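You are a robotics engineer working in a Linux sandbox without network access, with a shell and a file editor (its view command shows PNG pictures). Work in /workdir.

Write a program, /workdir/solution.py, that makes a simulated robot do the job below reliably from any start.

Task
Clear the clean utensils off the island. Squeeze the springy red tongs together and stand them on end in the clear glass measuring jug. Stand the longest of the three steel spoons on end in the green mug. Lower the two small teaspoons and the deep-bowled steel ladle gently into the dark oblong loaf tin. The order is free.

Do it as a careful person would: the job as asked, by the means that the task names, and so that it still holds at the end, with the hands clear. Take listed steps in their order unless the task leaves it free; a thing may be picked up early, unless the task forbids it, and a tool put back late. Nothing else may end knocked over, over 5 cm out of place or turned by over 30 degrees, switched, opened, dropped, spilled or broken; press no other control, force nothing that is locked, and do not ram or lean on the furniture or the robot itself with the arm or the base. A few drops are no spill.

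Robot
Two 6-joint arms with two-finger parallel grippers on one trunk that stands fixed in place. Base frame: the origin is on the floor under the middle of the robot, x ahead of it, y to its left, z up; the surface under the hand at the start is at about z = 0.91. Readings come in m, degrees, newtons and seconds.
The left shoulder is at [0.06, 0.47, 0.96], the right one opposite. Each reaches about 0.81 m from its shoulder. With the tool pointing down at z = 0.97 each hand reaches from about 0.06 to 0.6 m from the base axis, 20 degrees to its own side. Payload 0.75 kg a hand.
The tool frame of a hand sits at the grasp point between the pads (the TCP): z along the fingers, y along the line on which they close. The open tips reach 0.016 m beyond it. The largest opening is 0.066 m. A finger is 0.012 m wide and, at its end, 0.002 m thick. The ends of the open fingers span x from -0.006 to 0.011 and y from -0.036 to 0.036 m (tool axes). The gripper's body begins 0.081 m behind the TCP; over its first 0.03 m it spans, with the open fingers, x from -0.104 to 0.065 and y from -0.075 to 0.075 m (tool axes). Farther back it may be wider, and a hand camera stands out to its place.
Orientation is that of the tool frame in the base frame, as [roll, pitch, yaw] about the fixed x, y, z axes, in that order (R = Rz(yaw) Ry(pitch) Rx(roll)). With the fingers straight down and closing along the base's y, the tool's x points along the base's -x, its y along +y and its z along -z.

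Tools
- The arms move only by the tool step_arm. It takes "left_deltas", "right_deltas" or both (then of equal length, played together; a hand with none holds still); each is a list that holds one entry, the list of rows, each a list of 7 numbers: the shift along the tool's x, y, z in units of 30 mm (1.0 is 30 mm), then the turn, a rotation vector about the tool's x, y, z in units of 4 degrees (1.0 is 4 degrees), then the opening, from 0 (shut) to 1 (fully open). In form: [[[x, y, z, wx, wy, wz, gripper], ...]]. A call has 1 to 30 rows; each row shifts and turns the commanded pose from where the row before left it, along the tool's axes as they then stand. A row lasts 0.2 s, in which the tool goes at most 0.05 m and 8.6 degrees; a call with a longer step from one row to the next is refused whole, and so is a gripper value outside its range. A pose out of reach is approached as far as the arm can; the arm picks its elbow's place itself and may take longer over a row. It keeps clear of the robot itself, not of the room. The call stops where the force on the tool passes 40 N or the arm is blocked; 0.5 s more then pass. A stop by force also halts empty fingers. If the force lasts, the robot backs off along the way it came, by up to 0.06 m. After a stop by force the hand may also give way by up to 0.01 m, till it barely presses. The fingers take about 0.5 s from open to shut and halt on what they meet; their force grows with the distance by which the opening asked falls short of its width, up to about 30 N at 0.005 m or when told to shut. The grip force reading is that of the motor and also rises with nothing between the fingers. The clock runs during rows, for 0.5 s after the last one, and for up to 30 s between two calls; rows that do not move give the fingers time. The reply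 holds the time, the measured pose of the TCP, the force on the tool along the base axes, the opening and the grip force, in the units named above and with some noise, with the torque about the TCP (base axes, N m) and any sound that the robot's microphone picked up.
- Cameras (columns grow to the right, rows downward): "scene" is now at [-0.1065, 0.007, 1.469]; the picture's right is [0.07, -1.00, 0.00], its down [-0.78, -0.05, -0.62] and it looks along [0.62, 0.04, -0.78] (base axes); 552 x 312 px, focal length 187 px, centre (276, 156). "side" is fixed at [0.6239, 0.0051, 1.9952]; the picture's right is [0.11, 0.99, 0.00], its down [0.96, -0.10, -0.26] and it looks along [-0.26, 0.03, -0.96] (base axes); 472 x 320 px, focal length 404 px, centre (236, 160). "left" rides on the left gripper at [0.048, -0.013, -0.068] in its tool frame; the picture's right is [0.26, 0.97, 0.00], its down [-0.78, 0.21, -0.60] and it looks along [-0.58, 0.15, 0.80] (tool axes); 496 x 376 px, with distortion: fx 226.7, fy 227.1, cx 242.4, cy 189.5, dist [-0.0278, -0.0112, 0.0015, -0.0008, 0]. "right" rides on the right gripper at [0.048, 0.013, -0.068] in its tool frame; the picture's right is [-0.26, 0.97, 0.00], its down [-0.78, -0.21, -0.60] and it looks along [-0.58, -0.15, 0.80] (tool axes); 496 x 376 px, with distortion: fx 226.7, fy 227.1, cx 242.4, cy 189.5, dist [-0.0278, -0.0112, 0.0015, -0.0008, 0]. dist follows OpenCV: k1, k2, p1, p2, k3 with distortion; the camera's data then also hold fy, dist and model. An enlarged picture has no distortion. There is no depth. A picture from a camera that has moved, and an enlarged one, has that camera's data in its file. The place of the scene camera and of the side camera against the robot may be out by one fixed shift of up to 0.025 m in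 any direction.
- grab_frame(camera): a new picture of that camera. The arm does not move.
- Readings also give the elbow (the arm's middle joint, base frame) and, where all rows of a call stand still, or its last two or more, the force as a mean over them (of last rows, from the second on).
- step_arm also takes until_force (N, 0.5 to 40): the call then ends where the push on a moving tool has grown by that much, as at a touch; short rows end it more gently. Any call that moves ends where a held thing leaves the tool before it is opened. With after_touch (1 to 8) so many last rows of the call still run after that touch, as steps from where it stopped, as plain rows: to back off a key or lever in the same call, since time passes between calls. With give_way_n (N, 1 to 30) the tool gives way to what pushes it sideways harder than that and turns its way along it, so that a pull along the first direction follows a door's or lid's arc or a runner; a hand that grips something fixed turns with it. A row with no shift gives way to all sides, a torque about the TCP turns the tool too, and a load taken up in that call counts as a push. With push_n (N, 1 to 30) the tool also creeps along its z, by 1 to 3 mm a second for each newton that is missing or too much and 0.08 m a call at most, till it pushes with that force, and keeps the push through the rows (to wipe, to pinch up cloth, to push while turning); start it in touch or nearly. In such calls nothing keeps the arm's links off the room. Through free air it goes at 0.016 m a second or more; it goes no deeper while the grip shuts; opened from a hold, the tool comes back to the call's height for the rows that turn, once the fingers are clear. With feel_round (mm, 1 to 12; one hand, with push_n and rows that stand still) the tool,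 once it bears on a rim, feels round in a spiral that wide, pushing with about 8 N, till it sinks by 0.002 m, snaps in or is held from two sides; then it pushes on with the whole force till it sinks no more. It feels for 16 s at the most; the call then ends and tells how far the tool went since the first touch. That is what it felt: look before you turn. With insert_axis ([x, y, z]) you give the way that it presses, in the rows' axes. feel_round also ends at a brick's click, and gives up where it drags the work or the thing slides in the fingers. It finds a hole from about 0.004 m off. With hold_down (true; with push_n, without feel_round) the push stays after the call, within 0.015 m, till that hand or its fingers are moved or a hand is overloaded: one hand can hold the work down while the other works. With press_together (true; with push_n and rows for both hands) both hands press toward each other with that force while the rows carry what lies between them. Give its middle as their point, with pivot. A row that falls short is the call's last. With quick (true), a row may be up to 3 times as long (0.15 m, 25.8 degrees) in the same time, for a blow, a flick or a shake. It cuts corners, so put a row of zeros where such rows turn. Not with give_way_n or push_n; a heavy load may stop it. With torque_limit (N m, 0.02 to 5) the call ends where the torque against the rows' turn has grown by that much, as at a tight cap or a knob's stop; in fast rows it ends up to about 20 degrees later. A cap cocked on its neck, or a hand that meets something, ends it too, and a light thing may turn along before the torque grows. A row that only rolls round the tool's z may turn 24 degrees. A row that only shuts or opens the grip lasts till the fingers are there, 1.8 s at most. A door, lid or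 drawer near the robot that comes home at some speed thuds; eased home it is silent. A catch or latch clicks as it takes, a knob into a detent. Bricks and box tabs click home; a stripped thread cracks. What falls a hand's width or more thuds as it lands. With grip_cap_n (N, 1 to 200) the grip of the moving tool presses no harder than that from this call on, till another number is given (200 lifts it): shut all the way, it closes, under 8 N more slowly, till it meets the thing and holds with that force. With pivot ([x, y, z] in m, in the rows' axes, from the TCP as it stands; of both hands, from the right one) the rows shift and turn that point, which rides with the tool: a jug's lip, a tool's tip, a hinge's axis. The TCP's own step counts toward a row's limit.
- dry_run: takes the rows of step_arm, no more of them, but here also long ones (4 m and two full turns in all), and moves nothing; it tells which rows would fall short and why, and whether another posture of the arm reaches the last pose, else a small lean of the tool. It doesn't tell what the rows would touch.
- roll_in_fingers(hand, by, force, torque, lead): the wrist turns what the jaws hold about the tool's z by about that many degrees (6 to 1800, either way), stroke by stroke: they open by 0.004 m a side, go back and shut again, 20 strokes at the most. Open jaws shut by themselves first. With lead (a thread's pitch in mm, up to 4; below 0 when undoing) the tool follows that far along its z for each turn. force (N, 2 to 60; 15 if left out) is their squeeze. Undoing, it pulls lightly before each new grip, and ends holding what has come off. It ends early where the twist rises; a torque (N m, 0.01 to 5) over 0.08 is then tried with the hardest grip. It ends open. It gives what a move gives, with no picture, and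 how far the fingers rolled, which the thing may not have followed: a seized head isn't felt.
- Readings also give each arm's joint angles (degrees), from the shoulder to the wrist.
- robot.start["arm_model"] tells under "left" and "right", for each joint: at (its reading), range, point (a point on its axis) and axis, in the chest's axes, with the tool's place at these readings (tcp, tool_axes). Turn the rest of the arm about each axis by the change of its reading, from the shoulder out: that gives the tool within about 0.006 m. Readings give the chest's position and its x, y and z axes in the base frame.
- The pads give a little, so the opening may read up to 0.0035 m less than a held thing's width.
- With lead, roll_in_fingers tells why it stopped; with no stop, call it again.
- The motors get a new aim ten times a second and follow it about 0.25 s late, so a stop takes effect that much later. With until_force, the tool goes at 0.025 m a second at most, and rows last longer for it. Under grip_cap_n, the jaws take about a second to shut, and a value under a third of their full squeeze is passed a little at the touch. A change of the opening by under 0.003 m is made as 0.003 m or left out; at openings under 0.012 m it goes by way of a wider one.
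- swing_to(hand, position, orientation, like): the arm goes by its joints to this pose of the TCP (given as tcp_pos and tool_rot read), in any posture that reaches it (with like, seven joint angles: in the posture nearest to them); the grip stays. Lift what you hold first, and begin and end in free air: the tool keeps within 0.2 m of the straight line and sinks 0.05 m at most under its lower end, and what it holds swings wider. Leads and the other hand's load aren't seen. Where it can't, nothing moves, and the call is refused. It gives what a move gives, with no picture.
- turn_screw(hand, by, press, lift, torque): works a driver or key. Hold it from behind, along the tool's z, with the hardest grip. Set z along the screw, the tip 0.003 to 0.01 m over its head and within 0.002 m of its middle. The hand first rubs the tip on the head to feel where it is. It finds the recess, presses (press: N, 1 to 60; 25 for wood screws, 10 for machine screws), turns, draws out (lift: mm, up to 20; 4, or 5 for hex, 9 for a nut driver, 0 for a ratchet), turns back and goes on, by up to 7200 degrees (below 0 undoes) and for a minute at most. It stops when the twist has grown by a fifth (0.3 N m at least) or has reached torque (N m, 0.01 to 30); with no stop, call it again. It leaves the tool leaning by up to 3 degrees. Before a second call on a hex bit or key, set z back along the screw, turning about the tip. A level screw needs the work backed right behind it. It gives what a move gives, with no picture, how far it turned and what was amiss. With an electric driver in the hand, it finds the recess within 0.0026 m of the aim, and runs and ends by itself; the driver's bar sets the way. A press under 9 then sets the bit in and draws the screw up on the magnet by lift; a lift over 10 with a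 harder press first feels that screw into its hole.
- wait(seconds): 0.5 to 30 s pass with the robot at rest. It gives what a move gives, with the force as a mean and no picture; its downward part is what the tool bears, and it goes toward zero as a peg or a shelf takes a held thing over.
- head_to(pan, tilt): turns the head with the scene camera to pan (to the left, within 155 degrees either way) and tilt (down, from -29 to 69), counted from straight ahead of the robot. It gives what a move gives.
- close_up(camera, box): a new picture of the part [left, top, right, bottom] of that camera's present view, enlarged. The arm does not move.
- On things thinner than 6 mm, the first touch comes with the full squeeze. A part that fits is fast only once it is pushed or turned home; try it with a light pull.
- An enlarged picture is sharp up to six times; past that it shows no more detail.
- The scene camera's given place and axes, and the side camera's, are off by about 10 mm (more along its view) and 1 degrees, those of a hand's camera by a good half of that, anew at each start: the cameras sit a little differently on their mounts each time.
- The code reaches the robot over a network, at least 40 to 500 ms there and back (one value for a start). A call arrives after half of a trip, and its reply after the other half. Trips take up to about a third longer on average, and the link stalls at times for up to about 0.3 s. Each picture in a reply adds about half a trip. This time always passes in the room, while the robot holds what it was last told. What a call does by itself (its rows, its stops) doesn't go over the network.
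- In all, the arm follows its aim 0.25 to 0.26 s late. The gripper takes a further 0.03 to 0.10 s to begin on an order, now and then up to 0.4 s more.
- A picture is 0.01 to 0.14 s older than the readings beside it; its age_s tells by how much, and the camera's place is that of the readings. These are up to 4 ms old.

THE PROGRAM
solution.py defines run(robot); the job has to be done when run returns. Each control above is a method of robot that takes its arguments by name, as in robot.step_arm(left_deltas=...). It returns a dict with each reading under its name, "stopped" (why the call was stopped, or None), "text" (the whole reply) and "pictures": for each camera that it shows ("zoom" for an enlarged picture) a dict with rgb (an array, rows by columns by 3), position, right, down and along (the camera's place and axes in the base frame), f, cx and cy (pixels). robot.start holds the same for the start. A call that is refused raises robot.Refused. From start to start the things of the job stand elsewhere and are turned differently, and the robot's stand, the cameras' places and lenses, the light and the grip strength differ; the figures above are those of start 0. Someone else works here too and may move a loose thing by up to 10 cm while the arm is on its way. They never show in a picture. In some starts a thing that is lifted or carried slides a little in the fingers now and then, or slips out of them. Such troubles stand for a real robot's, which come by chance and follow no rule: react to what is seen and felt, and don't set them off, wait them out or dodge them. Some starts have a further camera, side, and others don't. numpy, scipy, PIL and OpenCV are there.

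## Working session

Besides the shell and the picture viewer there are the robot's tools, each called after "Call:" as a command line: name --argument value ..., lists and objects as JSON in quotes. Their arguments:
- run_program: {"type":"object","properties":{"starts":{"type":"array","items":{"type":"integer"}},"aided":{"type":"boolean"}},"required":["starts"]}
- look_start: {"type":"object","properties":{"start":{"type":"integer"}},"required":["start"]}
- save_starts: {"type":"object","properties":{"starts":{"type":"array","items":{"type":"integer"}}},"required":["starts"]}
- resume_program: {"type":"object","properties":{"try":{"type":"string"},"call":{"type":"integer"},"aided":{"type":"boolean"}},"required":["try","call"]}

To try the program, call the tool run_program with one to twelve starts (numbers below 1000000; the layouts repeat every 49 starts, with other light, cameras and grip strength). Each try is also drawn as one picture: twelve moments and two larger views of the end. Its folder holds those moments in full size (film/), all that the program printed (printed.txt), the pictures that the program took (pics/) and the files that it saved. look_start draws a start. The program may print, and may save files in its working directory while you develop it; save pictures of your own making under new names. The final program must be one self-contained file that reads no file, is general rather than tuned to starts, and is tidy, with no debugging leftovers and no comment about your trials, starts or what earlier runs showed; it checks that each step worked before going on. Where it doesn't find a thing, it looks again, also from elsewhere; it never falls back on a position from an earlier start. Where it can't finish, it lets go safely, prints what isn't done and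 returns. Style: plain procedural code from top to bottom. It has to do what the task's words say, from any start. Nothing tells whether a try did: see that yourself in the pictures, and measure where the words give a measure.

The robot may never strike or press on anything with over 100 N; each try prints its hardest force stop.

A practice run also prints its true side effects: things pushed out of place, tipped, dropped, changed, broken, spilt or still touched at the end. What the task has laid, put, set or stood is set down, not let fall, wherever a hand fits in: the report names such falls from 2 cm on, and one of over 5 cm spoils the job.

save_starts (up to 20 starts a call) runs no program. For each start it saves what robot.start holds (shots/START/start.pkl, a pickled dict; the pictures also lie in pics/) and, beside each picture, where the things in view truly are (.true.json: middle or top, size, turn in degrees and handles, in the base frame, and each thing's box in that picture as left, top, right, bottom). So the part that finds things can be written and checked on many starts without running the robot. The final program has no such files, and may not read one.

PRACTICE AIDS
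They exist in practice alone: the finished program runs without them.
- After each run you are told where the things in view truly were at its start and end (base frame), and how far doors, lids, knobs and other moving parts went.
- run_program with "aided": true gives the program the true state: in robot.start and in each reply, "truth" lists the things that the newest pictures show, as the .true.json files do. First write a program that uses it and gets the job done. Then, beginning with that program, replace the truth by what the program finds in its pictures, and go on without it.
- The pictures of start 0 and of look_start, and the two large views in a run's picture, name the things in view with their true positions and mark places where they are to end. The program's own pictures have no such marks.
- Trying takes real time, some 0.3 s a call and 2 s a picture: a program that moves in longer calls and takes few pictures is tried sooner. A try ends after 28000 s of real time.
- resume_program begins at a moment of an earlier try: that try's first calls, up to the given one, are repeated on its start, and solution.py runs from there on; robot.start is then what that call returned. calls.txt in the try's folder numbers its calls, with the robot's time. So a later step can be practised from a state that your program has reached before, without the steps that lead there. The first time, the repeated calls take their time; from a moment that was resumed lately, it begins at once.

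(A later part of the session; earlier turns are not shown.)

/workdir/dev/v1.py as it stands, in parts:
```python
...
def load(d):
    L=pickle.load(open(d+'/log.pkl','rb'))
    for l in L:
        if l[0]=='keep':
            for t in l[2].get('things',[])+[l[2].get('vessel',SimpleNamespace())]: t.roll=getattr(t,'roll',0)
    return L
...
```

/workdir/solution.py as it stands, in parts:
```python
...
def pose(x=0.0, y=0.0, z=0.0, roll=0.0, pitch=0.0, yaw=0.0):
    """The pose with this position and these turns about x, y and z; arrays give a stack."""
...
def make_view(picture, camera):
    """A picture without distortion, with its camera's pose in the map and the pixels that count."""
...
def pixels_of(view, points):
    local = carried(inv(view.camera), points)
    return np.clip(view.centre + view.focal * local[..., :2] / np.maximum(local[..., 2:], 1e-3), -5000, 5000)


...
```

View /tmp/m.png

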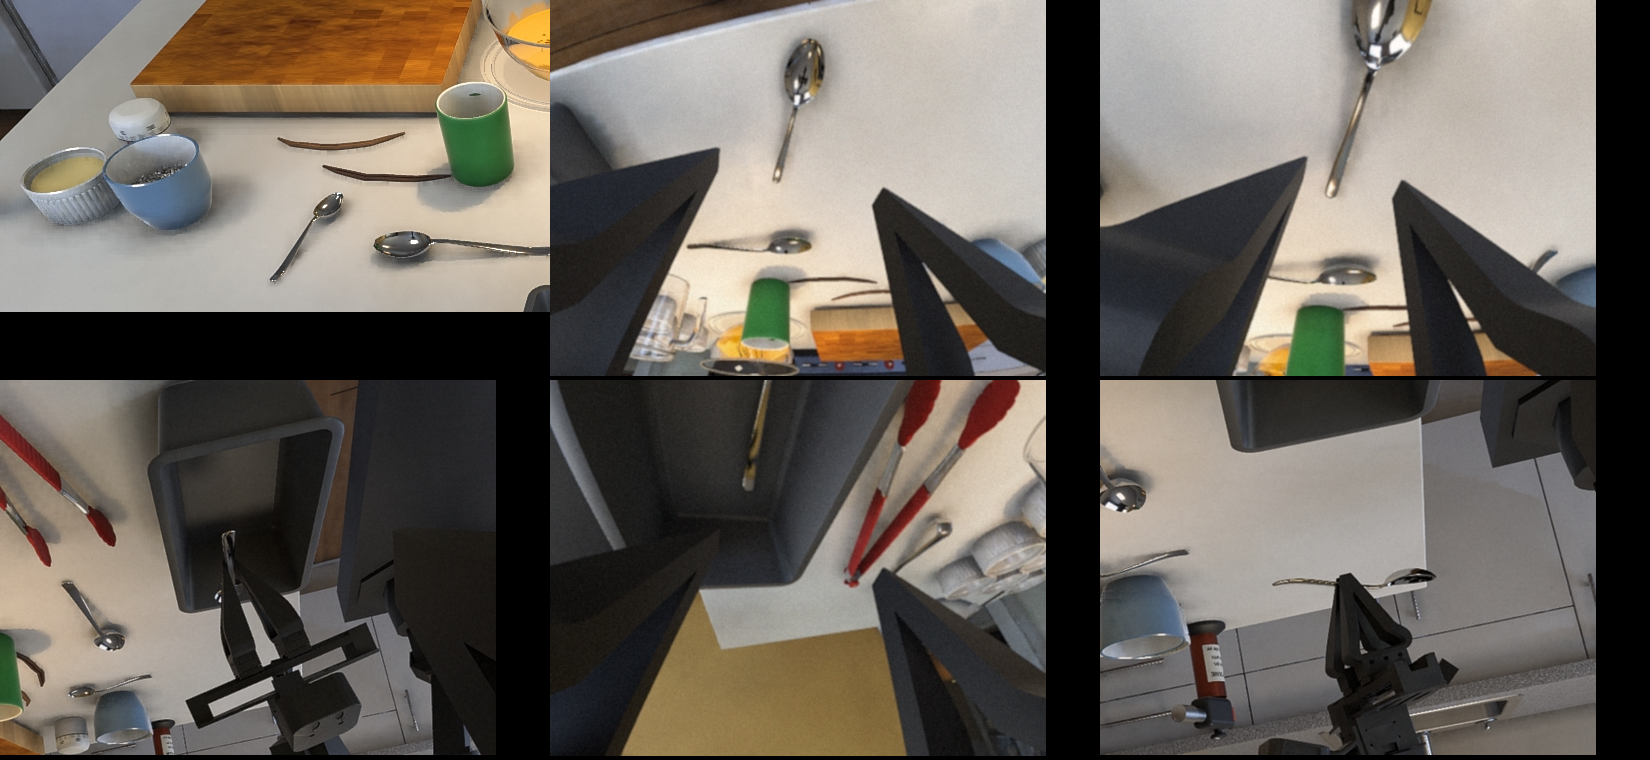

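Call:
run_program --starts '[126,127,128,129,130,131]' --aided true

```text
start 126: the program ran to its end; ended at 370 s after 232 calls; force stops 0; side effects: none; picture: runs/027_start126/film.png
truly, at the start (base frame, m): tongs middle [0.41, -0.244, 0.925], turned 86.0 degrees; measuring jug top [0.58, -0.08, 0.917], turned -90.0 degrees; spoon middle [0.39, 0.13, 0.919], turned -90.0 degrees; mug top [0.66, 0.089, 0.917], turned -176.0 degrees; teaspoon middle [0.506, 0.155, 0.917], turned 139.0 degrees; loaf tin middle [0.3, -0.08, 0.945], turned -90.0 degrees; teaspoon middle [0.305, 0.201, 0.917], turned 111.0 degrees; sauce ladle middle [0.522, -0.294, 0.94], turned -83.0 degrees; measuring jug middle [0.58, -0.057, 0.969], turned -90.0 degrees; split vanilla pod middle [0.605, 0.229, 0.912], turned -98.0 degrees
truly, at the end (base frame, m): tongs middle [0.624, -0.081, 1.049], turned -167.0 degrees; measuring jug top [0.58, -0.08, 0.917], turned -90.0 degrees; spoon middle [0.679, 0.069, 0.993], turned 134.0 degrees; teaspoon middle [0.33, -0.078, 0.921], turned 100.0 degrees; loaf tin middle [0.299, -0.08, 0.945], turned -90.0 degrees; teaspoon middle [0.284, -0.074, 0.921], turned -94.0 degrees; sauce ladle middle [0.301, -0.083, 0.944], turned -91.0 degrees; sugar bowl middle [0.545, 0.45, 0.946], turned -90.0 degrees; torch gas knob middle [0.525, 0.695, 1.058], turned to 0.0 degrees (shut 0.0, open 90.0); baked custard middle [0.56, 0.565, 0.934], turned -60.0 degrees; kitchen torch middle [0.535, 0.669, 0.98], turned -70.0 degrees
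truly, parts that move: torch gas knob turns from 0 (shut) to 90 (open) degrees: 0 at the start, 0 to 0 on the way, 0 at the end; kitchen timer dial turns from 0 (shut) to 355 (open) degrees: 0 at the start, 0 to 0 on the way, 0 at the end

start 127: the program ran to its end; ended at 435 s after 261 calls; force stops 0; side effects: none; picture: runs/027_start127/film.png
truly, at the start (base frame, m): tongs middle [0.433, -0.179, 0.925], turned -87.0 degrees; measuring jug top [0.58, -0.08, 0.917], turned -90.0 degrees; spoon middle [0.39, 0.13, 0.919], turned -90.0 degrees; mug top [0.571, 0.082, 0.917], turned 101.0 degrees; teaspoon middle [0.455, 0.189, 0.917], turned -98.0 degrees; loaf tin middle [0.293, -0.121, 0.945], turned 106.0 degrees; teaspoon middle [0.293, 0.236, 0.917], turned 72.0 degrees; sauce ladle middle [0.533, -0.286, 0.94], turned -81.0 degrees; measuring jug middle [0.58, -0.057, 0.969], turned -90.0 degrees; mug middle [0.567, 0.1, 0.957], turned 101.0 degrees; split vanilla pod middle [0.605, 0.229, 0.912], turned -98.0 degrees
truly, at the end (base frame, m): tongs middle [0.612, -0.054, 1.05], turned -126.0 degrees; measuring jug top [0.58, -0.08, 0.917], turned -90.0 degrees; spoon middle [0.598, 0.078, 0.993], turned 166.0 degrees; mug top [0.571, 0.082, 0.917], turned 101.0 degrees; teaspoon middle [0.273, -0.128, 0.931], turned -73.0 degrees; loaf tin middle [0.294, -0.121, 0.945], turned 105.0 degrees; teaspoon middle [0.306, -0.122, 0.921], turned -68.0 degrees; sauce ladle middle [0.282, -0.123, 0.944], turned -81.0 degrees; sugar bowl middle [0.545, 0.45, 0.946], turned -90.0 degrees; baked custard middle [0.56, 0.565, 0.934], turned -60.0 degrees; kitchen torch middle [0.534, 0.669, 0.98], turned -70.0 degrees
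truly, parts that move: kitchen timer dial turns from 0 (shut) to 355 (open) degrees: 0 at the start, 0 to 0 on the way, 0 at the end; torch gas knob turns from 0 (shut) to 90 (open) degrees: 0 at the start, 0 to 0 on the way, 0 at the end; torch igniter slides from 0 (shut) to 5 (open) mm: -0 at the start, -0 to -0 on the way, -0 at the end

start 128: the program ran to its end; ended at 371 s after 229 calls; force stops 0; side effects: none; picture: runs/027_start128/film.png
truly, at the start (base frame, m): tongs middle [0.455, -0.235, 0.925], turned 90.0 degrees; measuring jug top [0.597, -0.056, 0.917], turned -171.0 degrees; spoon middle [0.44, 0.08, 0.919], turned -90.0 degrees; mug top [0.604, 0.095, 0.917], turned 176.0 degrees; teaspoon middle [0.546, 0.259, 0.917], turned -50.0 degrees; loaf tin middle [0.326, -0.133, 0.945], turned -91.0 degrees; teaspoon middle [0.347, 0.194, 0.917], turned -78.0 degrees; sauce ladle middle [0.556, -0.433, 0.94], turned -71.0 degrees; torch gas knob middle [0.575, 0.645, 1.058], turned to 0.0 degrees (shut 0.0, open 90.0); torch igniter middle [0.564, 0.674, 1.03], slid to -0.0 (shut 0.0, open 0.005); kitchen torch middle [0.585, 0.619, 0.98], turned -70.0 degrees; sugar bowl middle [0.595, 0.4, 0.946], turned -90.0 degrees; baked custard middle [0.61, 0.515, 0.934], turned -60.0 degrees; measuring jug middle [0.62, -0.052, 0.969], turned -171.0 degrees
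truly, at the end (base frame, m): tongs middle [0.641, -0.054, 1.049], turned -163.0 degrees; measuring jug top [0.597, -0.056, 0.917], turned -171.0 degrees; spoon middle [0.63, 0.088, 0.993], turned 163.0 degrees; mug top [0.604, 0.095, 0.917], turned 176.0 degrees; teaspoon middle [0.347, -0.12, 0.921], turned -88.0 degrees; loaf tin middle [0.326, -0.134, 0.945], turned -90.0 degrees; teaspoon middle [0.315, -0.123, 0.922], turned -94.0 degrees; sauce ladle middle [0.312, -0.131, 0.938], turned -93.0 degrees; torch gas knob middle [0.575, 0.645, 1.058], turned to 0.0 degrees (shut 0.0, open 90.0); sugar bowl middle [0.595, 0.4, 0.946], turned -90.0 degrees; kitchen torch middle [0.585, 0.619, 0.98], turned -70.0 degrees; baked custard middle [0.61, 0.515, 0.934], turned -60.0 degrees
truly, parts that move: torch gas knob turns from 0 (shut) to 90 (open) degrees: 0 at the start, 0 to 0 on the way, 0 at the end; torch igniter slides from 0 (shut) to 5 (open) mm: -0 at the start, -0 to -0 on the way, -0 at the end; kitchen timer dial turns from 0 (shut) to 355 (open) degrees: 0 at the start, 0 to 0 on the way, 0 at the end

start 129: the program ran to its end; ended at 499 s after 253 calls; force stops 0; side effects: none; picture: runs/027_start129/film.png
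truly, at the start (base frame, m): tongs middle [0.455, -0.135, 0.925], turned 90.0 degrees; measuring jug top [0.576, -0.002, 0.917], turned 101.0 degrees; spoon middle [0.446, 0.148, 0.919], turned -93.0 degrees; mug top [0.562, 0.19, 0.917], turned -131.0 degrees; teaspoon middle [0.526, 0.351, 0.917], turned -22.0 degrees; loaf tin middle [0.328, -0.025, 0.945], turned 95.0 degrees; teaspoon middle [0.363, 0.341, 0.917], turned 24.0 degrees; sauce ladle middle [0.528, -0.24, 0.94], turned 89.0 degrees; mug middle [0.55, 0.176, 0.957], turned -131.0 degrees; measuring jug middle [0.58, -0.025, 0.969], turned 101.0 degrees; split vanilla pod middle [0.655, 0.279, 0.912], turned -98.0 degrees
truly, at the end (base frame, m): tongs middle [0.619, 0.008, 1.049], turned -153.0 degrees; measuring jug top [0.576, -0.002, 0.917], turned 101.0 degrees; spoon middle [0.588, 0.182, 0.993], turned 170.0 degrees; mug top [0.562, 0.19, 0.917], turned -131.0 degrees; teaspoon middle [0.344, -0.029, 0.921], turned -82.0 degrees; loaf tin middle [0.329, -0.026, 0.945], turned 95.0 degrees; teaspoon middle [0.312, -0.027, 0.921], turned -84.0 degrees; sauce ladle middle [0.32, -0.025, 0.943], turned 103.0 degrees; sugar bowl middle [0.595, 0.5, 0.946], turned -90.0 degrees
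truly, parts that move: kitchen timer dial turns from 0 (shut) to 355 (open) degrees: 0 at the start, 0 to 0 on the way, 0 at the end; torch gas knob turns from 0 (shut) to 90 (open) degrees: 0 at the start, 0 to 0 on the way, 0 at the end
Setback: there is no sign of the teaspoon at the mapped place.

start 130: the program ran to its end; ended at 425 s after 240 calls; force stops 0; side effects: none; picture: runs/027_start130/film.png
truly, at the start (base frame, m): tongs middle [0.405, -0.185, 0.925], turned 90.0 degrees; measuring jug top [0.58, -0.08, 0.917], turned -90.0 degrees; spoon middle [0.39, 0.13, 0.919], turned -90.0 degrees; mug top [0.557, 0.164, 0.917], turned 14.0 degrees; teaspoon middle [0.462, 0.265, 0.917], turned 92.0 degrees; loaf tin middle [0.3, -0.08, 0.945], turned -90.0 degrees; teaspoon middle [0.282, 0.251, 0.917], turned 10.0 degrees; sauce ladle middle [0.5, -0.356, 0.94], turned 75.0 degrees; mug middle [0.574, 0.168, 0.957], turned 14.0 degrees; measuring jug middle [0.58, -0.057, 0.969], turned -90.0 degrees; split vanilla pod middle [0.605, 0.229, 0.912], turned -98.0 degrees
truly, at the end (base frame, m): tongs middle [0.624, -0.077, 1.049], turned -162.0 degrees; measuring jug top [0.58, -0.08, 0.917], turned -90.0 degrees; spoon middle [0.584, 0.156, 0.993], turned 175.0 degrees; mug top [0.557, 0.164, 0.917], turned 14.0 degrees; teaspoon middle [0.324, -0.079, 0.921], turned -88.0 degrees; loaf tin middle [0.302, -0.08, 0.945], turned -90.0 degrees; teaspoon middle [0.274, -0.079, 0.921], turned -87.0 degrees; sauce ladle middle [0.296, -0.082, 0.944], turned 91.0 degrees; torch gas knob middle [0.525, 0.695, 1.058], turned to 0.0 degrees (shut 0.0, open 90.0); sugar bowl middle [0.545, 0.45, 0.946], turned -90.0 degrees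; kitchen torch middle [0.534, 0.669, 0.98], turned -70.0 degrees; baked custard middle [0.56, 0.565, 0.934], turned -60.0 degrees
truly, parts that move: torch gas knob turns from 0 (shut) to 90 (open) degrees: 0 at the start, 0 to 0 on the way, 0 at the end; kitchen timer dial turns from 0 (shut) to 355 (open) degrees: 0 at the start, 0 to 0 on the way, 0 at the end; torch igniter slides from 0 (shut) to 5 (open) mm: -0 at the start, -0 to -0 on the way, -0 at the end

start 131: the program ran to its end; ended at 484 s after 274 calls; force stops 0; side effects: none; picture: runs/027_start131/film.png
truly, at the start (base frame, m): tongs middle [0.508, -0.251, 0.925], turned -89.0 degrees; measuring jug top [0.642, -0.058, 0.917], turned -78.0 degrees; spoon middle [0.423, 0.117, 0.919], turned 93.0 degrees; mug top [0.615, 0.199, 0.917], turned 30.0 degrees; teaspoon middle [0.51, 0.14, 0.917], turned -90.0 degrees; loaf tin middle [0.366, -0.183, 0.945], turned 109.0 degrees; teaspoon middle [0.37, 0.11, 0.917], turned -90.0 degrees; sauce ladle middle [0.58, -0.33, 0.94], turned 90.0 degrees; kitchen torch middle [0.585, 0.619, 0.98], turned -70.0 degrees; sugar bowl middle [0.595, 0.4, 0.946], turned -90.0 degrees; baked custard middle [0.61, 0.515, 0.934], turned -60.0 degrees; measuring jug middle [0.637, -0.036, 0.969], turned -78.0 degrees
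truly, at the end (base frame, m): tongs middle [0.681, -0.037, 1.049], turned -137.0 degrees; measuring jug top [0.642, -0.058, 0.917], turned -78.0 degrees; spoon middle [0.636, 0.182, 0.993], turned 138.0 degrees; mug top [0.615, 0.199, 0.917], turned 30.0 degrees; teaspoon middle [0.344, -0.19, 0.921], turned -81.0 degrees; loaf tin middle [0.364, -0.183, 0.945], turned 109.0 degrees; teaspoon middle [0.39, -0.175, 0.921], turned -70.0 degrees; sauce ladle middle [0.378, -0.176, 0.94], turned 107.0 degrees; sugar bowl middle [0.595, 0.4, 0.946], turned -90.0 degrees; kitchen torch middle [0.585, 0.619, 0.98], turned -70.0 degrees; baked custard middle [0.61, 0.515, 0.934], turned -60.0 degrees
truly, parts that move: kitchen timer dial turns from 0 (shut) to 355 (open) degrees: 0 at the start, 0 to 0 on the way, 0 at the end; torch gas knob turns from 0 (shut) to 90 (open) degrees: 0 at the start, 0 to 0 on the way, 0 at the end; torch igniter slides from 0 (shut) to 5 (open) mm: -0 at the start, -0 to -0 on the way, -0 at the end
```

```bash
cd /workdir && export OMP_NUM_THREADS=1 && python dev/au.py runs/027_*; grep -E "TROUBLE|Error|STOP" runs/027_*/notes.txt | cut -c1-170
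```

```text
027_start126 | falls tea 7 tea 1 lad 0 spo 8 ton 3 | 
027_start127 | falls tea 0 tea 1 lad 9 spo 7 ton 2 | 
027_start128 | falls tea 0 tea 0 lad 18 spo 7 ton 3 | 
027_start129 | falls tea 0 tea 0 lad 12 spo 7 ton 3 | 
027_start130 | falls tea 0 tea 1 lad 0 spo 5 ton 4 | 
027_start131 | falls tea 0 tea 1 lad 4 spo 5 ton 4 | 
runs/027_start129/notes.txt:57 TROUBLE there is no sign of the teaspoon at the mapped place
```

Call:
run_program --starts '[132,134,135,136,137,138]' --aided true

```text
start 132: the program ran to its end; ended at 364 s after 238 calls; force stops 0; side effects: none; picture: runs/028_start132/film.png
truly, at the start (base frame, m): tongs middle [0.405, -0.185, 0.925], turned 90.0 degrees; measuring jug top [0.58, -0.08, 0.917], turned -90.0 degrees; spoon middle [0.393, 0.197, 0.919], turned 3.0 degrees; mug top [0.573, 0.104, 0.917], turned 10.0 degrees; teaspoon middle [0.469, 0.057, 0.917], turned 104.0 degrees; loaf tin middle [0.3, -0.08, 0.945], turned -90.0 degrees; teaspoon middle [0.29, 0.28, 0.917], turned 168.0 degrees; sauce ladle middle [0.508, -0.307, 0.94], turned -114.0 degrees; mug middle [0.591, 0.107, 0.957], turned 10.0 degrees; measuring jug middle [0.58, -0.057, 0.969], turned -90.0 degrees; split vanilla pod middle [0.605, 0.229, 0.912], turned -98.0 degrees
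truly, at the end (base frame, m): tongs middle [0.609, -0.088, 1.053], turned -176.0 degrees; measuring jug top [0.58, -0.08, 0.917], turned -90.0 degrees; spoon middle [0.59, 0.083, 0.993], turned 133.0 degrees; mug top [0.573, 0.104, 0.917], turned 10.0 degrees; teaspoon middle [0.32, -0.079, 0.921], turned 89.0 degrees; loaf tin middle [0.299, -0.081, 0.945], turned -90.0 degrees; teaspoon middle [0.286, -0.074, 0.921], turned -92.0 degrees; sauce ladle middle [0.312, -0.079, 0.943], turned -85.0 degrees; sugar bowl middle [0.545, 0.45, 0.946], turned -90.0 degrees; kitchen torch middle [0.534, 0.669, 0.98], turned -70.0 degrees; baked custard middle [0.56, 0.565, 0.934], turned -60.0 degrees; kitchen timer dial middle [0.665, 0.53, 0.958], turned to 0.0 degrees (shut 0.0, open 355.0)
truly, parts that move: torch gas knob turns from 0 (shut) to 90 (open) degrees: 0 at the start, 0 to 0 on the way, 0 at the end; torch igniter slides from 0 (shut) to 5 (open) mm: -0 at the start, -0 to -0 on the way, -0 at the end; kitchen timer dial turns from 0 (shut) to 355 (open) degrees: 0 at the start, 0 to 0 on the way, 0 at the end

start 134: the program ran to its end; ended at 358 s after 234 calls; force stops 0; side effects: none; picture: runs/028_start134/film.png
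truly, at the start (base frame, m): tongs middle [0.405, -0.185, 0.925], turned 90.0 degrees; measuring jug top [0.515, -0.061, 0.917], turned -79.0 degrees; spoon middle [0.39, 0.13, 0.919], turned -90.0 degrees; mug top [0.557, 0.155, 0.917], turned 105.0 degrees; teaspoon middle [0.402, 0.321, 0.917], turned 63.0 degrees; loaf tin middle [0.3, -0.08, 0.945], turned -90.0 degrees; teaspoon middle [0.313, 0.135, 0.917], turned 73.0 degrees; sauce ladle middle [0.522, -0.257, 0.94], turned 108.0 degrees; measuring jug middle [0.511, -0.039, 0.969], turned -79.0 degrees; mug middle [0.552, 0.172, 0.957], turned 105.0 degrees; split vanilla pod middle [0.605, 0.229, 0.912], turned -98.0 degrees
truly, at the end (base frame, m): tongs middle [0.559, -0.056, 1.05], turned -160.0 degrees; measuring jug top [0.515, -0.061, 0.917], turned -79.0 degrees; spoon middle [0.583, 0.151, 0.993], turned 168.0 degrees; mug top [0.557, 0.155, 0.917], turned 105.0 degrees; teaspoon middle [0.323, -0.079, 0.921], turned -85.0 degrees; loaf tin middle [0.303, -0.079, 0.945], turned -90.0 degrees; teaspoon middle [0.273, -0.079, 0.921], turned 82.0 degrees; sauce ladle middle [0.313, -0.084, 0.942], turned 84.0 degrees; sugar bowl middle [0.545, 0.45, 0.946], turned -90.0 degrees; torch gas knob middle [0.525, 0.695, 1.058], turned to 0.0 degrees (shut 0.0, open 90.0); baked custard middle [0.56, 0.565, 0.934], turned -60.0 degrees; kitchen torch middle [0.535, 0.669, 0.98], turned -70.0 degrees
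truly, parts that move: torch gas knob turns from 0 (shut) to 90 (open) degrees: 0 at the start, 0 to 0 on the way, 0 at the end; torch igniter slides from 0 (shut) to 5 (open) mm: -0 at the start, -0 to -0 on the way, -0 at the end; kitchen timer dial turns from 0 (shut) to 355 (open) degrees: 0 at the start, 0 to 0 on the way, 0 at the end

start 135: the program ran to its end; ended at 442 s after 244 calls; force stops 0; side effects: none; picture: runs/028_start135/film.png
truly, at the start (base frame, m): tongs middle [0.405, -0.135, 0.925], turned 90.0 degrees; measuring jug top [0.58, -0.03, 0.917], turned -90.0 degrees; spoon middle [0.478, 0.267, 0.919], turned 9.0 degrees; mug top [0.635, 0.151, 0.917], turned 156.0 degrees; teaspoon middle [0.466, 0.143, 0.917], turned -97.0 degrees; loaf tin middle [0.3, -0.03, 0.945], turned -90.0 degrees; teaspoon middle [0.281, 0.321, 0.917], turned 55.0 degrees; sauce ladle middle [0.514, -0.206, 0.94], turned 115.0 degrees; measuring jug middle [0.58, -0.007, 0.969], turned -90.0 degrees; mug middle [0.619, 0.158, 0.957], turned 156.0 degrees
truly, at the end (base frame, m): tongs middle [0.605, -0.039, 1.053], turned 180.0 degrees; measuring jug top [0.58, -0.03, 0.917], turned -90.0 degrees; spoon middle [0.653, 0.131, 0.993], turned 134.0 degrees; mug top [0.635, 0.151, 0.917], turned 156.0 degrees; teaspoon middle [0.314, -0.033, 0.921], turned -94.0 degrees; loaf tin middle [0.299, -0.03, 0.945], turned -90.0 degrees; teaspoon middle [0.274, -0.03, 0.921], turned 86.0 degrees; sauce ladle middle [0.297, -0.03, 0.944], turned 81.0 degrees; sugar bowl middle [0.545, 0.5, 0.946], turned -90.0 degrees
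truly, parts that move: torch igniter slides from 0 (shut) to 5 (open) mm: -0 at the start, -0 to -0 on the way, -0 at the end; kitchen timer dial turns from 0 (shut) to 355 (open) degrees: 0 at the start, 0 to 0 on the way, 0 at the end; torch gas knob turns from 0 (shut) to 90 (open) degrees: 0 at the start, 0 to 0 on the way, 0 at the end
Setback: there is no sign of the teaspoon at the mapped place.

start 136: the program ran to its end; ended at 423 s after 283 calls; force stops 0; side effects: none; picture: runs/028_start136/film.png
truly, at the start (base frame, m): tongs middle [0.455, -0.235, 0.925], turned 90.0 degrees; measuring jug top [0.63, -0.13, 0.917], turned -90.0 degrees; spoon middle [0.449, 0.19, 0.919], turned 93.0 degrees; mug top [0.666, 0.064, 0.917], turned 173.0 degrees; teaspoon middle [0.558, 0.224, 0.917], turned 144.0 degrees; loaf tin middle [0.325, -0.102, 0.945], turned -88.0 degrees; teaspoon middle [0.313, 0.228, 0.917], turned -76.0 degrees; sauce ladle middle [0.553, -0.3, 0.94], turned -97.0 degrees; torch gas knob middle [0.575, 0.645, 1.058], turned to 0.0 degrees (shut 0.0, open 90.0); torch igniter middle [0.564, 0.675, 1.03], slid to -0.0 (shut 0.0, open 0.005); kitchen torch middle [0.584, 0.619, 0.98], turned -70.0 degrees; sugar bowl middle [0.595, 0.4, 0.946], turned -90.0 degrees; baked custard middle [0.61, 0.515, 0.934], turned -60.0 degrees; measuring jug middle [0.63, -0.107, 0.969], turned -90.0 degrees
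truly, at the end (base frame, m): tongs middle [0.674, -0.135, 1.049], turned -172.0 degrees; measuring jug top [0.63, -0.13, 0.917], turned -90.0 degrees; spoon middle [0.682, 0.043, 0.992], turned 129.0 degrees; mug top [0.666, 0.064, 0.917], turned 174.0 degrees; teaspoon middle [0.315, -0.09, 0.921], turned 86.0 degrees; loaf tin middle [0.327, -0.103, 0.945], turned -88.0 degrees; teaspoon middle [0.354, -0.093, 0.921], turned -89.0 degrees; sauce ladle middle [0.323, -0.1, 0.939], turned -97.0 degrees; torch gas knob middle [0.575, 0.645, 1.058], turned to 0.0 degrees (shut 0.0, open 90.0); torch igniter middle [0.564, 0.675, 1.03], slid to -0.0 (shut 0.0, open 0.005); sugar bowl middle [0.594, 0.403, 0.946], turned -90.0 degrees; kitchen torch middle [0.584, 0.619, 0.98], turned -70.0 degrees; baked custard middle [0.61, 0.515, 0.934], turned -60.0 degrees
truly, parts that move: torch gas knob turns from 0 (shut) to 90 (open) degrees: 0 at the start, 0 to 0 on the way, 0 at the end; torch igniter slides from 0 (shut) to 5 (open) mm: -0 at the start, -0 to -0 on the way, -0 at the end; kitchen timer dial turns from 0 (shut) to 355 (open) degrees: 0 at the start, 0 to 0 on the way, 0 at the end
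Setback: there is no sign of the teaspoon in the fingers.
Setback: the fingers didn't get down beside the teaspoon.

start 137: the program ran to its end; ended at 432 s after 230 calls; force stops 0; side effects: none; picture: runs/028_start137/film.png
truly, at the start (base frame, m): tongs middle [0.455, -0.135, 0.925], turned 90.0 degrees; measuring jug top [0.583, 0.022, 0.917], turned 78.0 degrees; spoon middle [0.434, 0.214, 0.919], turned -94.0 degrees; mug top [0.602, 0.199, 0.917], turned -52.0 degrees; teaspoon middle [0.554, 0.355, 0.917], turned -58.0 degrees; loaf tin middle [0.35, -0.03, 0.945], turned -90.0 degrees; teaspoon middle [0.363, 0.282, 0.917], turned -90.0 degrees; sauce ladle middle [0.58, -0.23, 0.94], turned 90.0 degrees; measuring jug middle [0.578, -0.001, 0.969], turned 78.0 degrees; mug middle [0.613, 0.185, 0.957], turned -52.0 degrees
truly, at the end (base frame, m): tongs middle [0.601, 0.026, 1.053], turned -135.0 degrees; measuring jug top [0.583, 0.022, 0.917], turned 78.0 degrees; spoon middle [0.629, 0.192, 0.993], turned 175.0 degrees; mug top [0.602, 0.199, 0.917], turned -52.0 degrees; teaspoon middle [0.361, -0.035, 0.921], turned -93.0 degrees; loaf tin middle [0.349, -0.03, 0.945], turned -90.0 degrees; teaspoon middle [0.321, -0.031, 0.921], turned -85.0 degrees; sauce ladle middle [0.341, -0.036, 0.941], turned 95.0 degrees; sugar bowl middle [0.595, 0.5, 0.946], turned -90.0 degrees
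truly, parts that move: torch gas knob turns from 0 (shut) to 90 (open) degrees: 0 at the start, 0 to 0 on the way, 0 at the end; kitchen timer dial turns from 0 (shut) to 355 (open) degrees: 0 at the start, 0 to 0 on the way, 0 at the end

start 138: the program ran to its end; ended at 435 s after 264 calls; force stops 0; side effects: none; picture: runs/028_start138/film.png
truly, at the start (base frame, m): tongs middle [0.454, -0.033, 0.925], turned 95.0 degrees; measuring jug top [0.634, 0.206, 0.917], turned -7.0 degrees; spoon middle [0.39, 0.33, 0.919], turned -90.0 degrees; mug top [0.556, 0.367, 0.917], turned 51.0 degrees; teaspoon middle [0.46, 0.39, 0.917], turned -90.0 degrees; loaf tin middle [0.295, -0.008, 0.945], turned -71.0 degrees; teaspoon middle [0.28, 0.363, 0.917], turned 134.0 degrees; sauce ladle middle [0.558, -0.119, 0.94], turned 87.0 degrees; mug middle [0.567, 0.381, 0.957], turned 51.0 degrees; measuring jug middle [0.611, 0.209, 0.969], turned -7.0 degrees; split vanilla pod middle [0.605, 0.429, 0.912], turned -98.0 degrees
truly, at the end (base frame, m): tongs middle [0.666, 0.174, 1.05], turned 148.0 degrees; measuring jug top [0.635, 0.206, 0.917], turned -4.0 degrees; spoon middle [0.582, 0.371, 0.993], turned -172.0 degrees; mug top [0.556, 0.367, 0.917], turned 51.0 degrees; teaspoon middle [0.267, -0.019, 0.921], turned -75.0 degrees; loaf tin middle [0.294, -0.009, 0.945], turned -72.0 degrees; teaspoon middle [0.318, 0.002, 0.921], turned 108.0 degrees; sauce ladle middle [0.301, -0.011, 0.944], turned 112.0 degrees; mug middle [0.567, 0.381, 0.957], turned 51.0 degrees; sugar bowl middle [0.545, 0.65, 0.946], turned -90.0 degrees; split vanilla pod middle [0.605, 0.429, 0.912], turned -98.0 degrees
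truly, parts that move: kitchen timer dial turns from 0 (shut) to 355 (open) degrees: 0 at the start, 0 to 0 on the way, 0 at the end
Setback: there is no sign of the tongs at the mapped place.
```

```bash
cd /workdir && export OMP_NUM_THREADS=1 && python dev/au.py runs/028_*; grep -E "TROUBLE|Error|STOP" runs/028_*/notes.txt | cut -c1-170
```

```text
028_start132 | falls tea 0 tea 0 lad 12 spo 6 ton 0 | 
028_start134 | falls tea 1 tea 1 lad 1 spo 7 ton 1 | 
028_start135 | falls tea 1 tea 0 lad 9 spo 8 ton 0 | 
028_start136 | falls tea 1 tea 0 lad 15 spo 15 ton 4 | 
028_start137 | falls tea 1 tea 1 lad 3 spo 5 ton 0 | 
028_start138 | falls tea 0 tea 0 lad 0 spo 7 ton 1 | 
runs/028_start135/notes.txt:56 TROUBLE there is no sign of the teaspoon at the mapped place
runs/028_start136/notes.txt:103 TROUBLE there is no sign of the teaspoon in the fingers
runs/028_start136/notes.txt:129 TROUBLE the fingers didn't get down beside the teaspoon
runs/028_start138/notes.txt:225 TROUBLE there is no sign of the tongs at the mapped place
```

```bash
cd /workdir && export OMP_NUM_THREADS=1 && awk '$1>=84 && $1<=160' runs/028_start136/notes.txt | grep -v -E " (sighting|way) |there (tin|mug|jug|tongs|ladle|spoon)" | cut -c1-150; python - <<'E'
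import pickle,numpy as np
L=[l for l in pickle.load(open('runs/028_start136/log.pkl','rb')) if l[0]!='keep']
last=None
for i,(n,kw,r) in enumerate(L[:160]):
    s=[(t['centre'],t['yaw'],t['tilt']) for t in r.get('truth',[]) if t['name']=='teaspoon' and t['centre'][0]>0.45]
    if s and str(s)!=last: print(i+1,n,s,r.get('left_tcp_pos'),r.get('left_width')); last=str(s)
E
```

```text
85 there teaspoon 0.6 1.0 0.0008
85 plan teaspoon 6.1 1.8 ('left', 0, (-0.007), array([18.,  4., -1.]))
90 sidestep [0. 0. 0.] 0.0 0.0 0.035 0.035
92 look 0.01 teaspoon 0.77 0 [0.0019 0.0003 0.    ]
94 look 0.004 teaspoon 0.79 0 [-0.0015  0.0005  0.    ]
95 down [-0.002  -0.0004 -0.0017]
96 down [0.0022 0.0028 0.0013]
97 lower 0.0057 0.0067 5.6 0.033
98 lower 0.0057 0.0059 5.4 0.033
99 lower 0.0045 0.004 6.7 0.033
99 touch -0.0002 [ 0.0021  0.0024 -0.0023]
100 shut 0.0 [-0.0005  0.0003 -0.0011]
100 sidestep [0. 0. 0.] 0.0 0.0 0.035 0.035
103 held teaspoon -1.45 0.0 0.35 0.09 [ 54.  -1.  -0. -21.  -0.]
103 held teaspoon 1.45 0.0 0.25 0.05 [ 50.  -1.  -1. -16.   0.]
103 TROUBLE there is no sign of the teaspoon in the fingers
106 lower 0.0057 0.0065 6.3 0.0
107 lower 0.0057 0.0053 5.8 0.0
108 lower 0.0057 0.0055 5.6 0.0
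114 there teaspoon 0.16 1.0 0.0652
115 find teaspoon None [(0.42), (0.41), (0.35), (0.34)] [(0.63)] (array([0.575, 0.303, 0.91 ]), 0)
115 plan teaspoon 5.7 1.9 ('left', 1, (0.003), array([14.,  3., -1.]))
120 sidestep [0. 0. 0.] 0.0 0.0 0.035 0.035
122 look 0.01 teaspoon 0.55 0 [ 0.0087 -0.0028  0.    ]
124 look 0.004 teaspoon 0.61 0 [-0.0002  0.0001  0.    ]
125 down [ 0.0002 -0.001  -0.0005]
126 down [ 0.002  -0.0045  0.0098]
127 lower 0.0057 0.0003 19.2 0.0309
128 lower 0.0057 -0.0 21.2 0.0311
129 relieved 0.0111 11.3
129 touch 0.0243 [ 0.0023 -0.0049  0.0222]
129 TROUBLE the fingers didn't get down beside the teaspoon
134 there teaspoon 0.44 1.0 0.0089
134 plan teaspoon 6.4 2.8 ('left', 0, (-0.004), array([18., -4., -1.]))
139 sidestep [0. 0. 0.] 0.0 0.0 0.035 0.035
141 look 0.01 teaspoon 0.54 0 [ 0.0051 -0.0061  0.    ]
143 look 0.004 teaspoon 0.68 0 [-0.0061  0.0043  0.    ]
144 down [0.0004 0.0002 0.0014]
145 down [-0.0007 -0.0006 -0.0002]
146 lower 0.0057 0.0056 6.0 0.0329
147 lower 0.0057 0.0069 6.1 0.0329
148 lower 0.003 0.0033 6.1 0.0329
148 touch -0.001 [-0.     -0.0005 -0.003 ]
149 shut 0.0055 [-0.0002  0.0007 -0.0006]
149 sidestep [0. 0. 0.] 0.0 0.0 0.035 0.035
152 held teaspoon 0 0.0055 1.49 1.19 [ 7. -1.  1.  1.  0.]
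152 placing 4.4 [0.014 0.015 0.058 0.089 0.002]
155 held teaspoon 0 0.0055 0.84 0.67 [-7.  3.  0. -0. -1.]
156 in [ 0.0007 -0.0008  0.0038] 3.6 0.0055
157 in [-0.0017  0.0019 -0.0085] -5.7 0.0055
158 in [ 0.0044 -0.0008  0.0042] -3.7 0.0055
159 lower 0.0057 0.0085 5.3 0.0059
160 lower 0.0057 0.0047 6.4 0.0059
1 start [([0.558, 0.224, 0.917], 144.0, 0)] [0.301, 0.4704, 1.1652] 0.066
95 step_arm [([0.608, 0.304, 0.917], 143.0, 13)] [0.5575, 0.2213, 0.9613] 0.033
149 step_arm [([0.607, 0.304, 0.917], 142.0, 12)] [0.6112, 0.2968, 0.931] 0.0055
150 step_arm [([0.605, 0.304, 1.027], 142.0, 12)] [0.6089, 0.2971, 1.0411] 0.0055
152 close_up [([0.605, 0.304, 1.028], 142.0, 12)] None None
```

```bash
cd /workdir && export OMP_NUM_THREADS=1 && python - <<'E'
import pickle,numpy as np,glob,cv2,importlib.util
spec=importlib.util.spec_from_file_location('S','/workdir/solution.py'); S=importlib.util.module_from_spec(spec); spec.loader.exec_module(S)
D=[]
for d in sorted(glob.glob('runs/0[12]*')):
    if d<'runs/015': continue
    try: A=pickle.load(open(d+'/log.pkl','rb'))
    except Exception: continue
    m=[l[2] for l in A if l[0]=='keep' and l[1]=='map']
    L=[l for l in A if l[0]!='keep']
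    z=[l[2] for l in L if l[0]=='close_up'][:2]
    b=[t['centre'] for l in L[:12] for t in l[2].get('truth',[]) if t['name']=='sugar bowl']
    mug=[t['top'] for l in L[:12] for t in l[2].get('truth',[]) if t['name']=='mug' and 'top' in t]
    mm=[t.pose[:3,3] for t in m[0]['things'] if t.kind=='mug'] if m else []
    if m and b and mug and mm: D.append((d[5:],[x['pictures']['zoom'] for x in z],m[0]['head'],np.array(b[0])+np.r_[(mm[0]-mug[0])[:2],0]))
pickle.dump(D,open('/tmp/bowl.pkl','wb')); print(len(D))
W=np.zeros((6*100,12*120,3),np.uint8)
for i,(n,p,h,b) in enumerate(D[:72]):
    v=S.make_view(p[1],h); c=S.pixels_of(v,[b])[0].astype(int)
    im=np.pad(v.rgb,((100,100),(100,100),(0,0)))[c[1]+75:c[1]+125,c[0]+70:c[0]+130]
    W[i//12*100:i//12*100+100,i%12*120:i%12*120+120]=cv2.resize(im,(120,100))
cv2.imwrite('/tmp/m.png',W[...,::-1])
E
cat src/p3.py | sed -n 1,32p
```

```text
60
# ---------------------------------------------------------------- calibration

def unhidden(view, thing, things):
    """The model of a thing in the map, without the points that the tin or the mug cover."""
    frame = facing(view, thing.kind, thing.pose)
    model = model_of(thing).copy()
    model[:, :3], model[:, 3:6] = carried(frame, model[:, :3]), model[:, 3:6] @ frame[:3, :3].T
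    eye = place_of(view.camera)
    for other in things:
        nearer = norm(place_of(other.pose) - eye) < norm(place_of(frame) - eye) or thing.kind not in VESSELS
        if other.kind in ("tin", "mug") and other is not thing and nearer:
            hull = cv2.convexHull(pixels_of(view, outline(view, other)).astype(np.float32))
            model = model[[cv2.pointPolygonTest(hull, tuple(pixel), True) < -2
                           for pixel in pixels_of(view, model[:, :3])]]
    return model


def register(view, things):
    """Find a hand camera's true pose from the mapped things; gives points in sight and how well they fit."""
    for spread, levels, count in (([0.012] * 3 + [0.06] * 3, [6, 6, 3, 3, 3, 1, 1], 2000),
                                  ([0.003] * 3 + [0.008] * 3, [1, 1, 1, 0, 0, 0, 0, 0, 0, 0, 0, 0], 400)):
        model, camera = np.vstack([unhidden(view, thing, things) for thing in things]), view.camera

        def rate(rows, radius):
            return match(view, model, camera @ inv(pose(*rows.T)) @ inv(camera), radius)[0]

        view.camera = camera @ pose(*search(rate, np.zeros(6), spread, levels, count)[0])
    points = np.array([row[:3] for row in model[model[:, 7] > 0][::9]
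                       if match(view, np.r_[row[:7], 1][None], np.eye(4))[1]]).reshape(-1, 3)
    score, in_sight = match(view, model, np.eye(4), 0, 0)
    return points, score / max(in_sight, 2)
```

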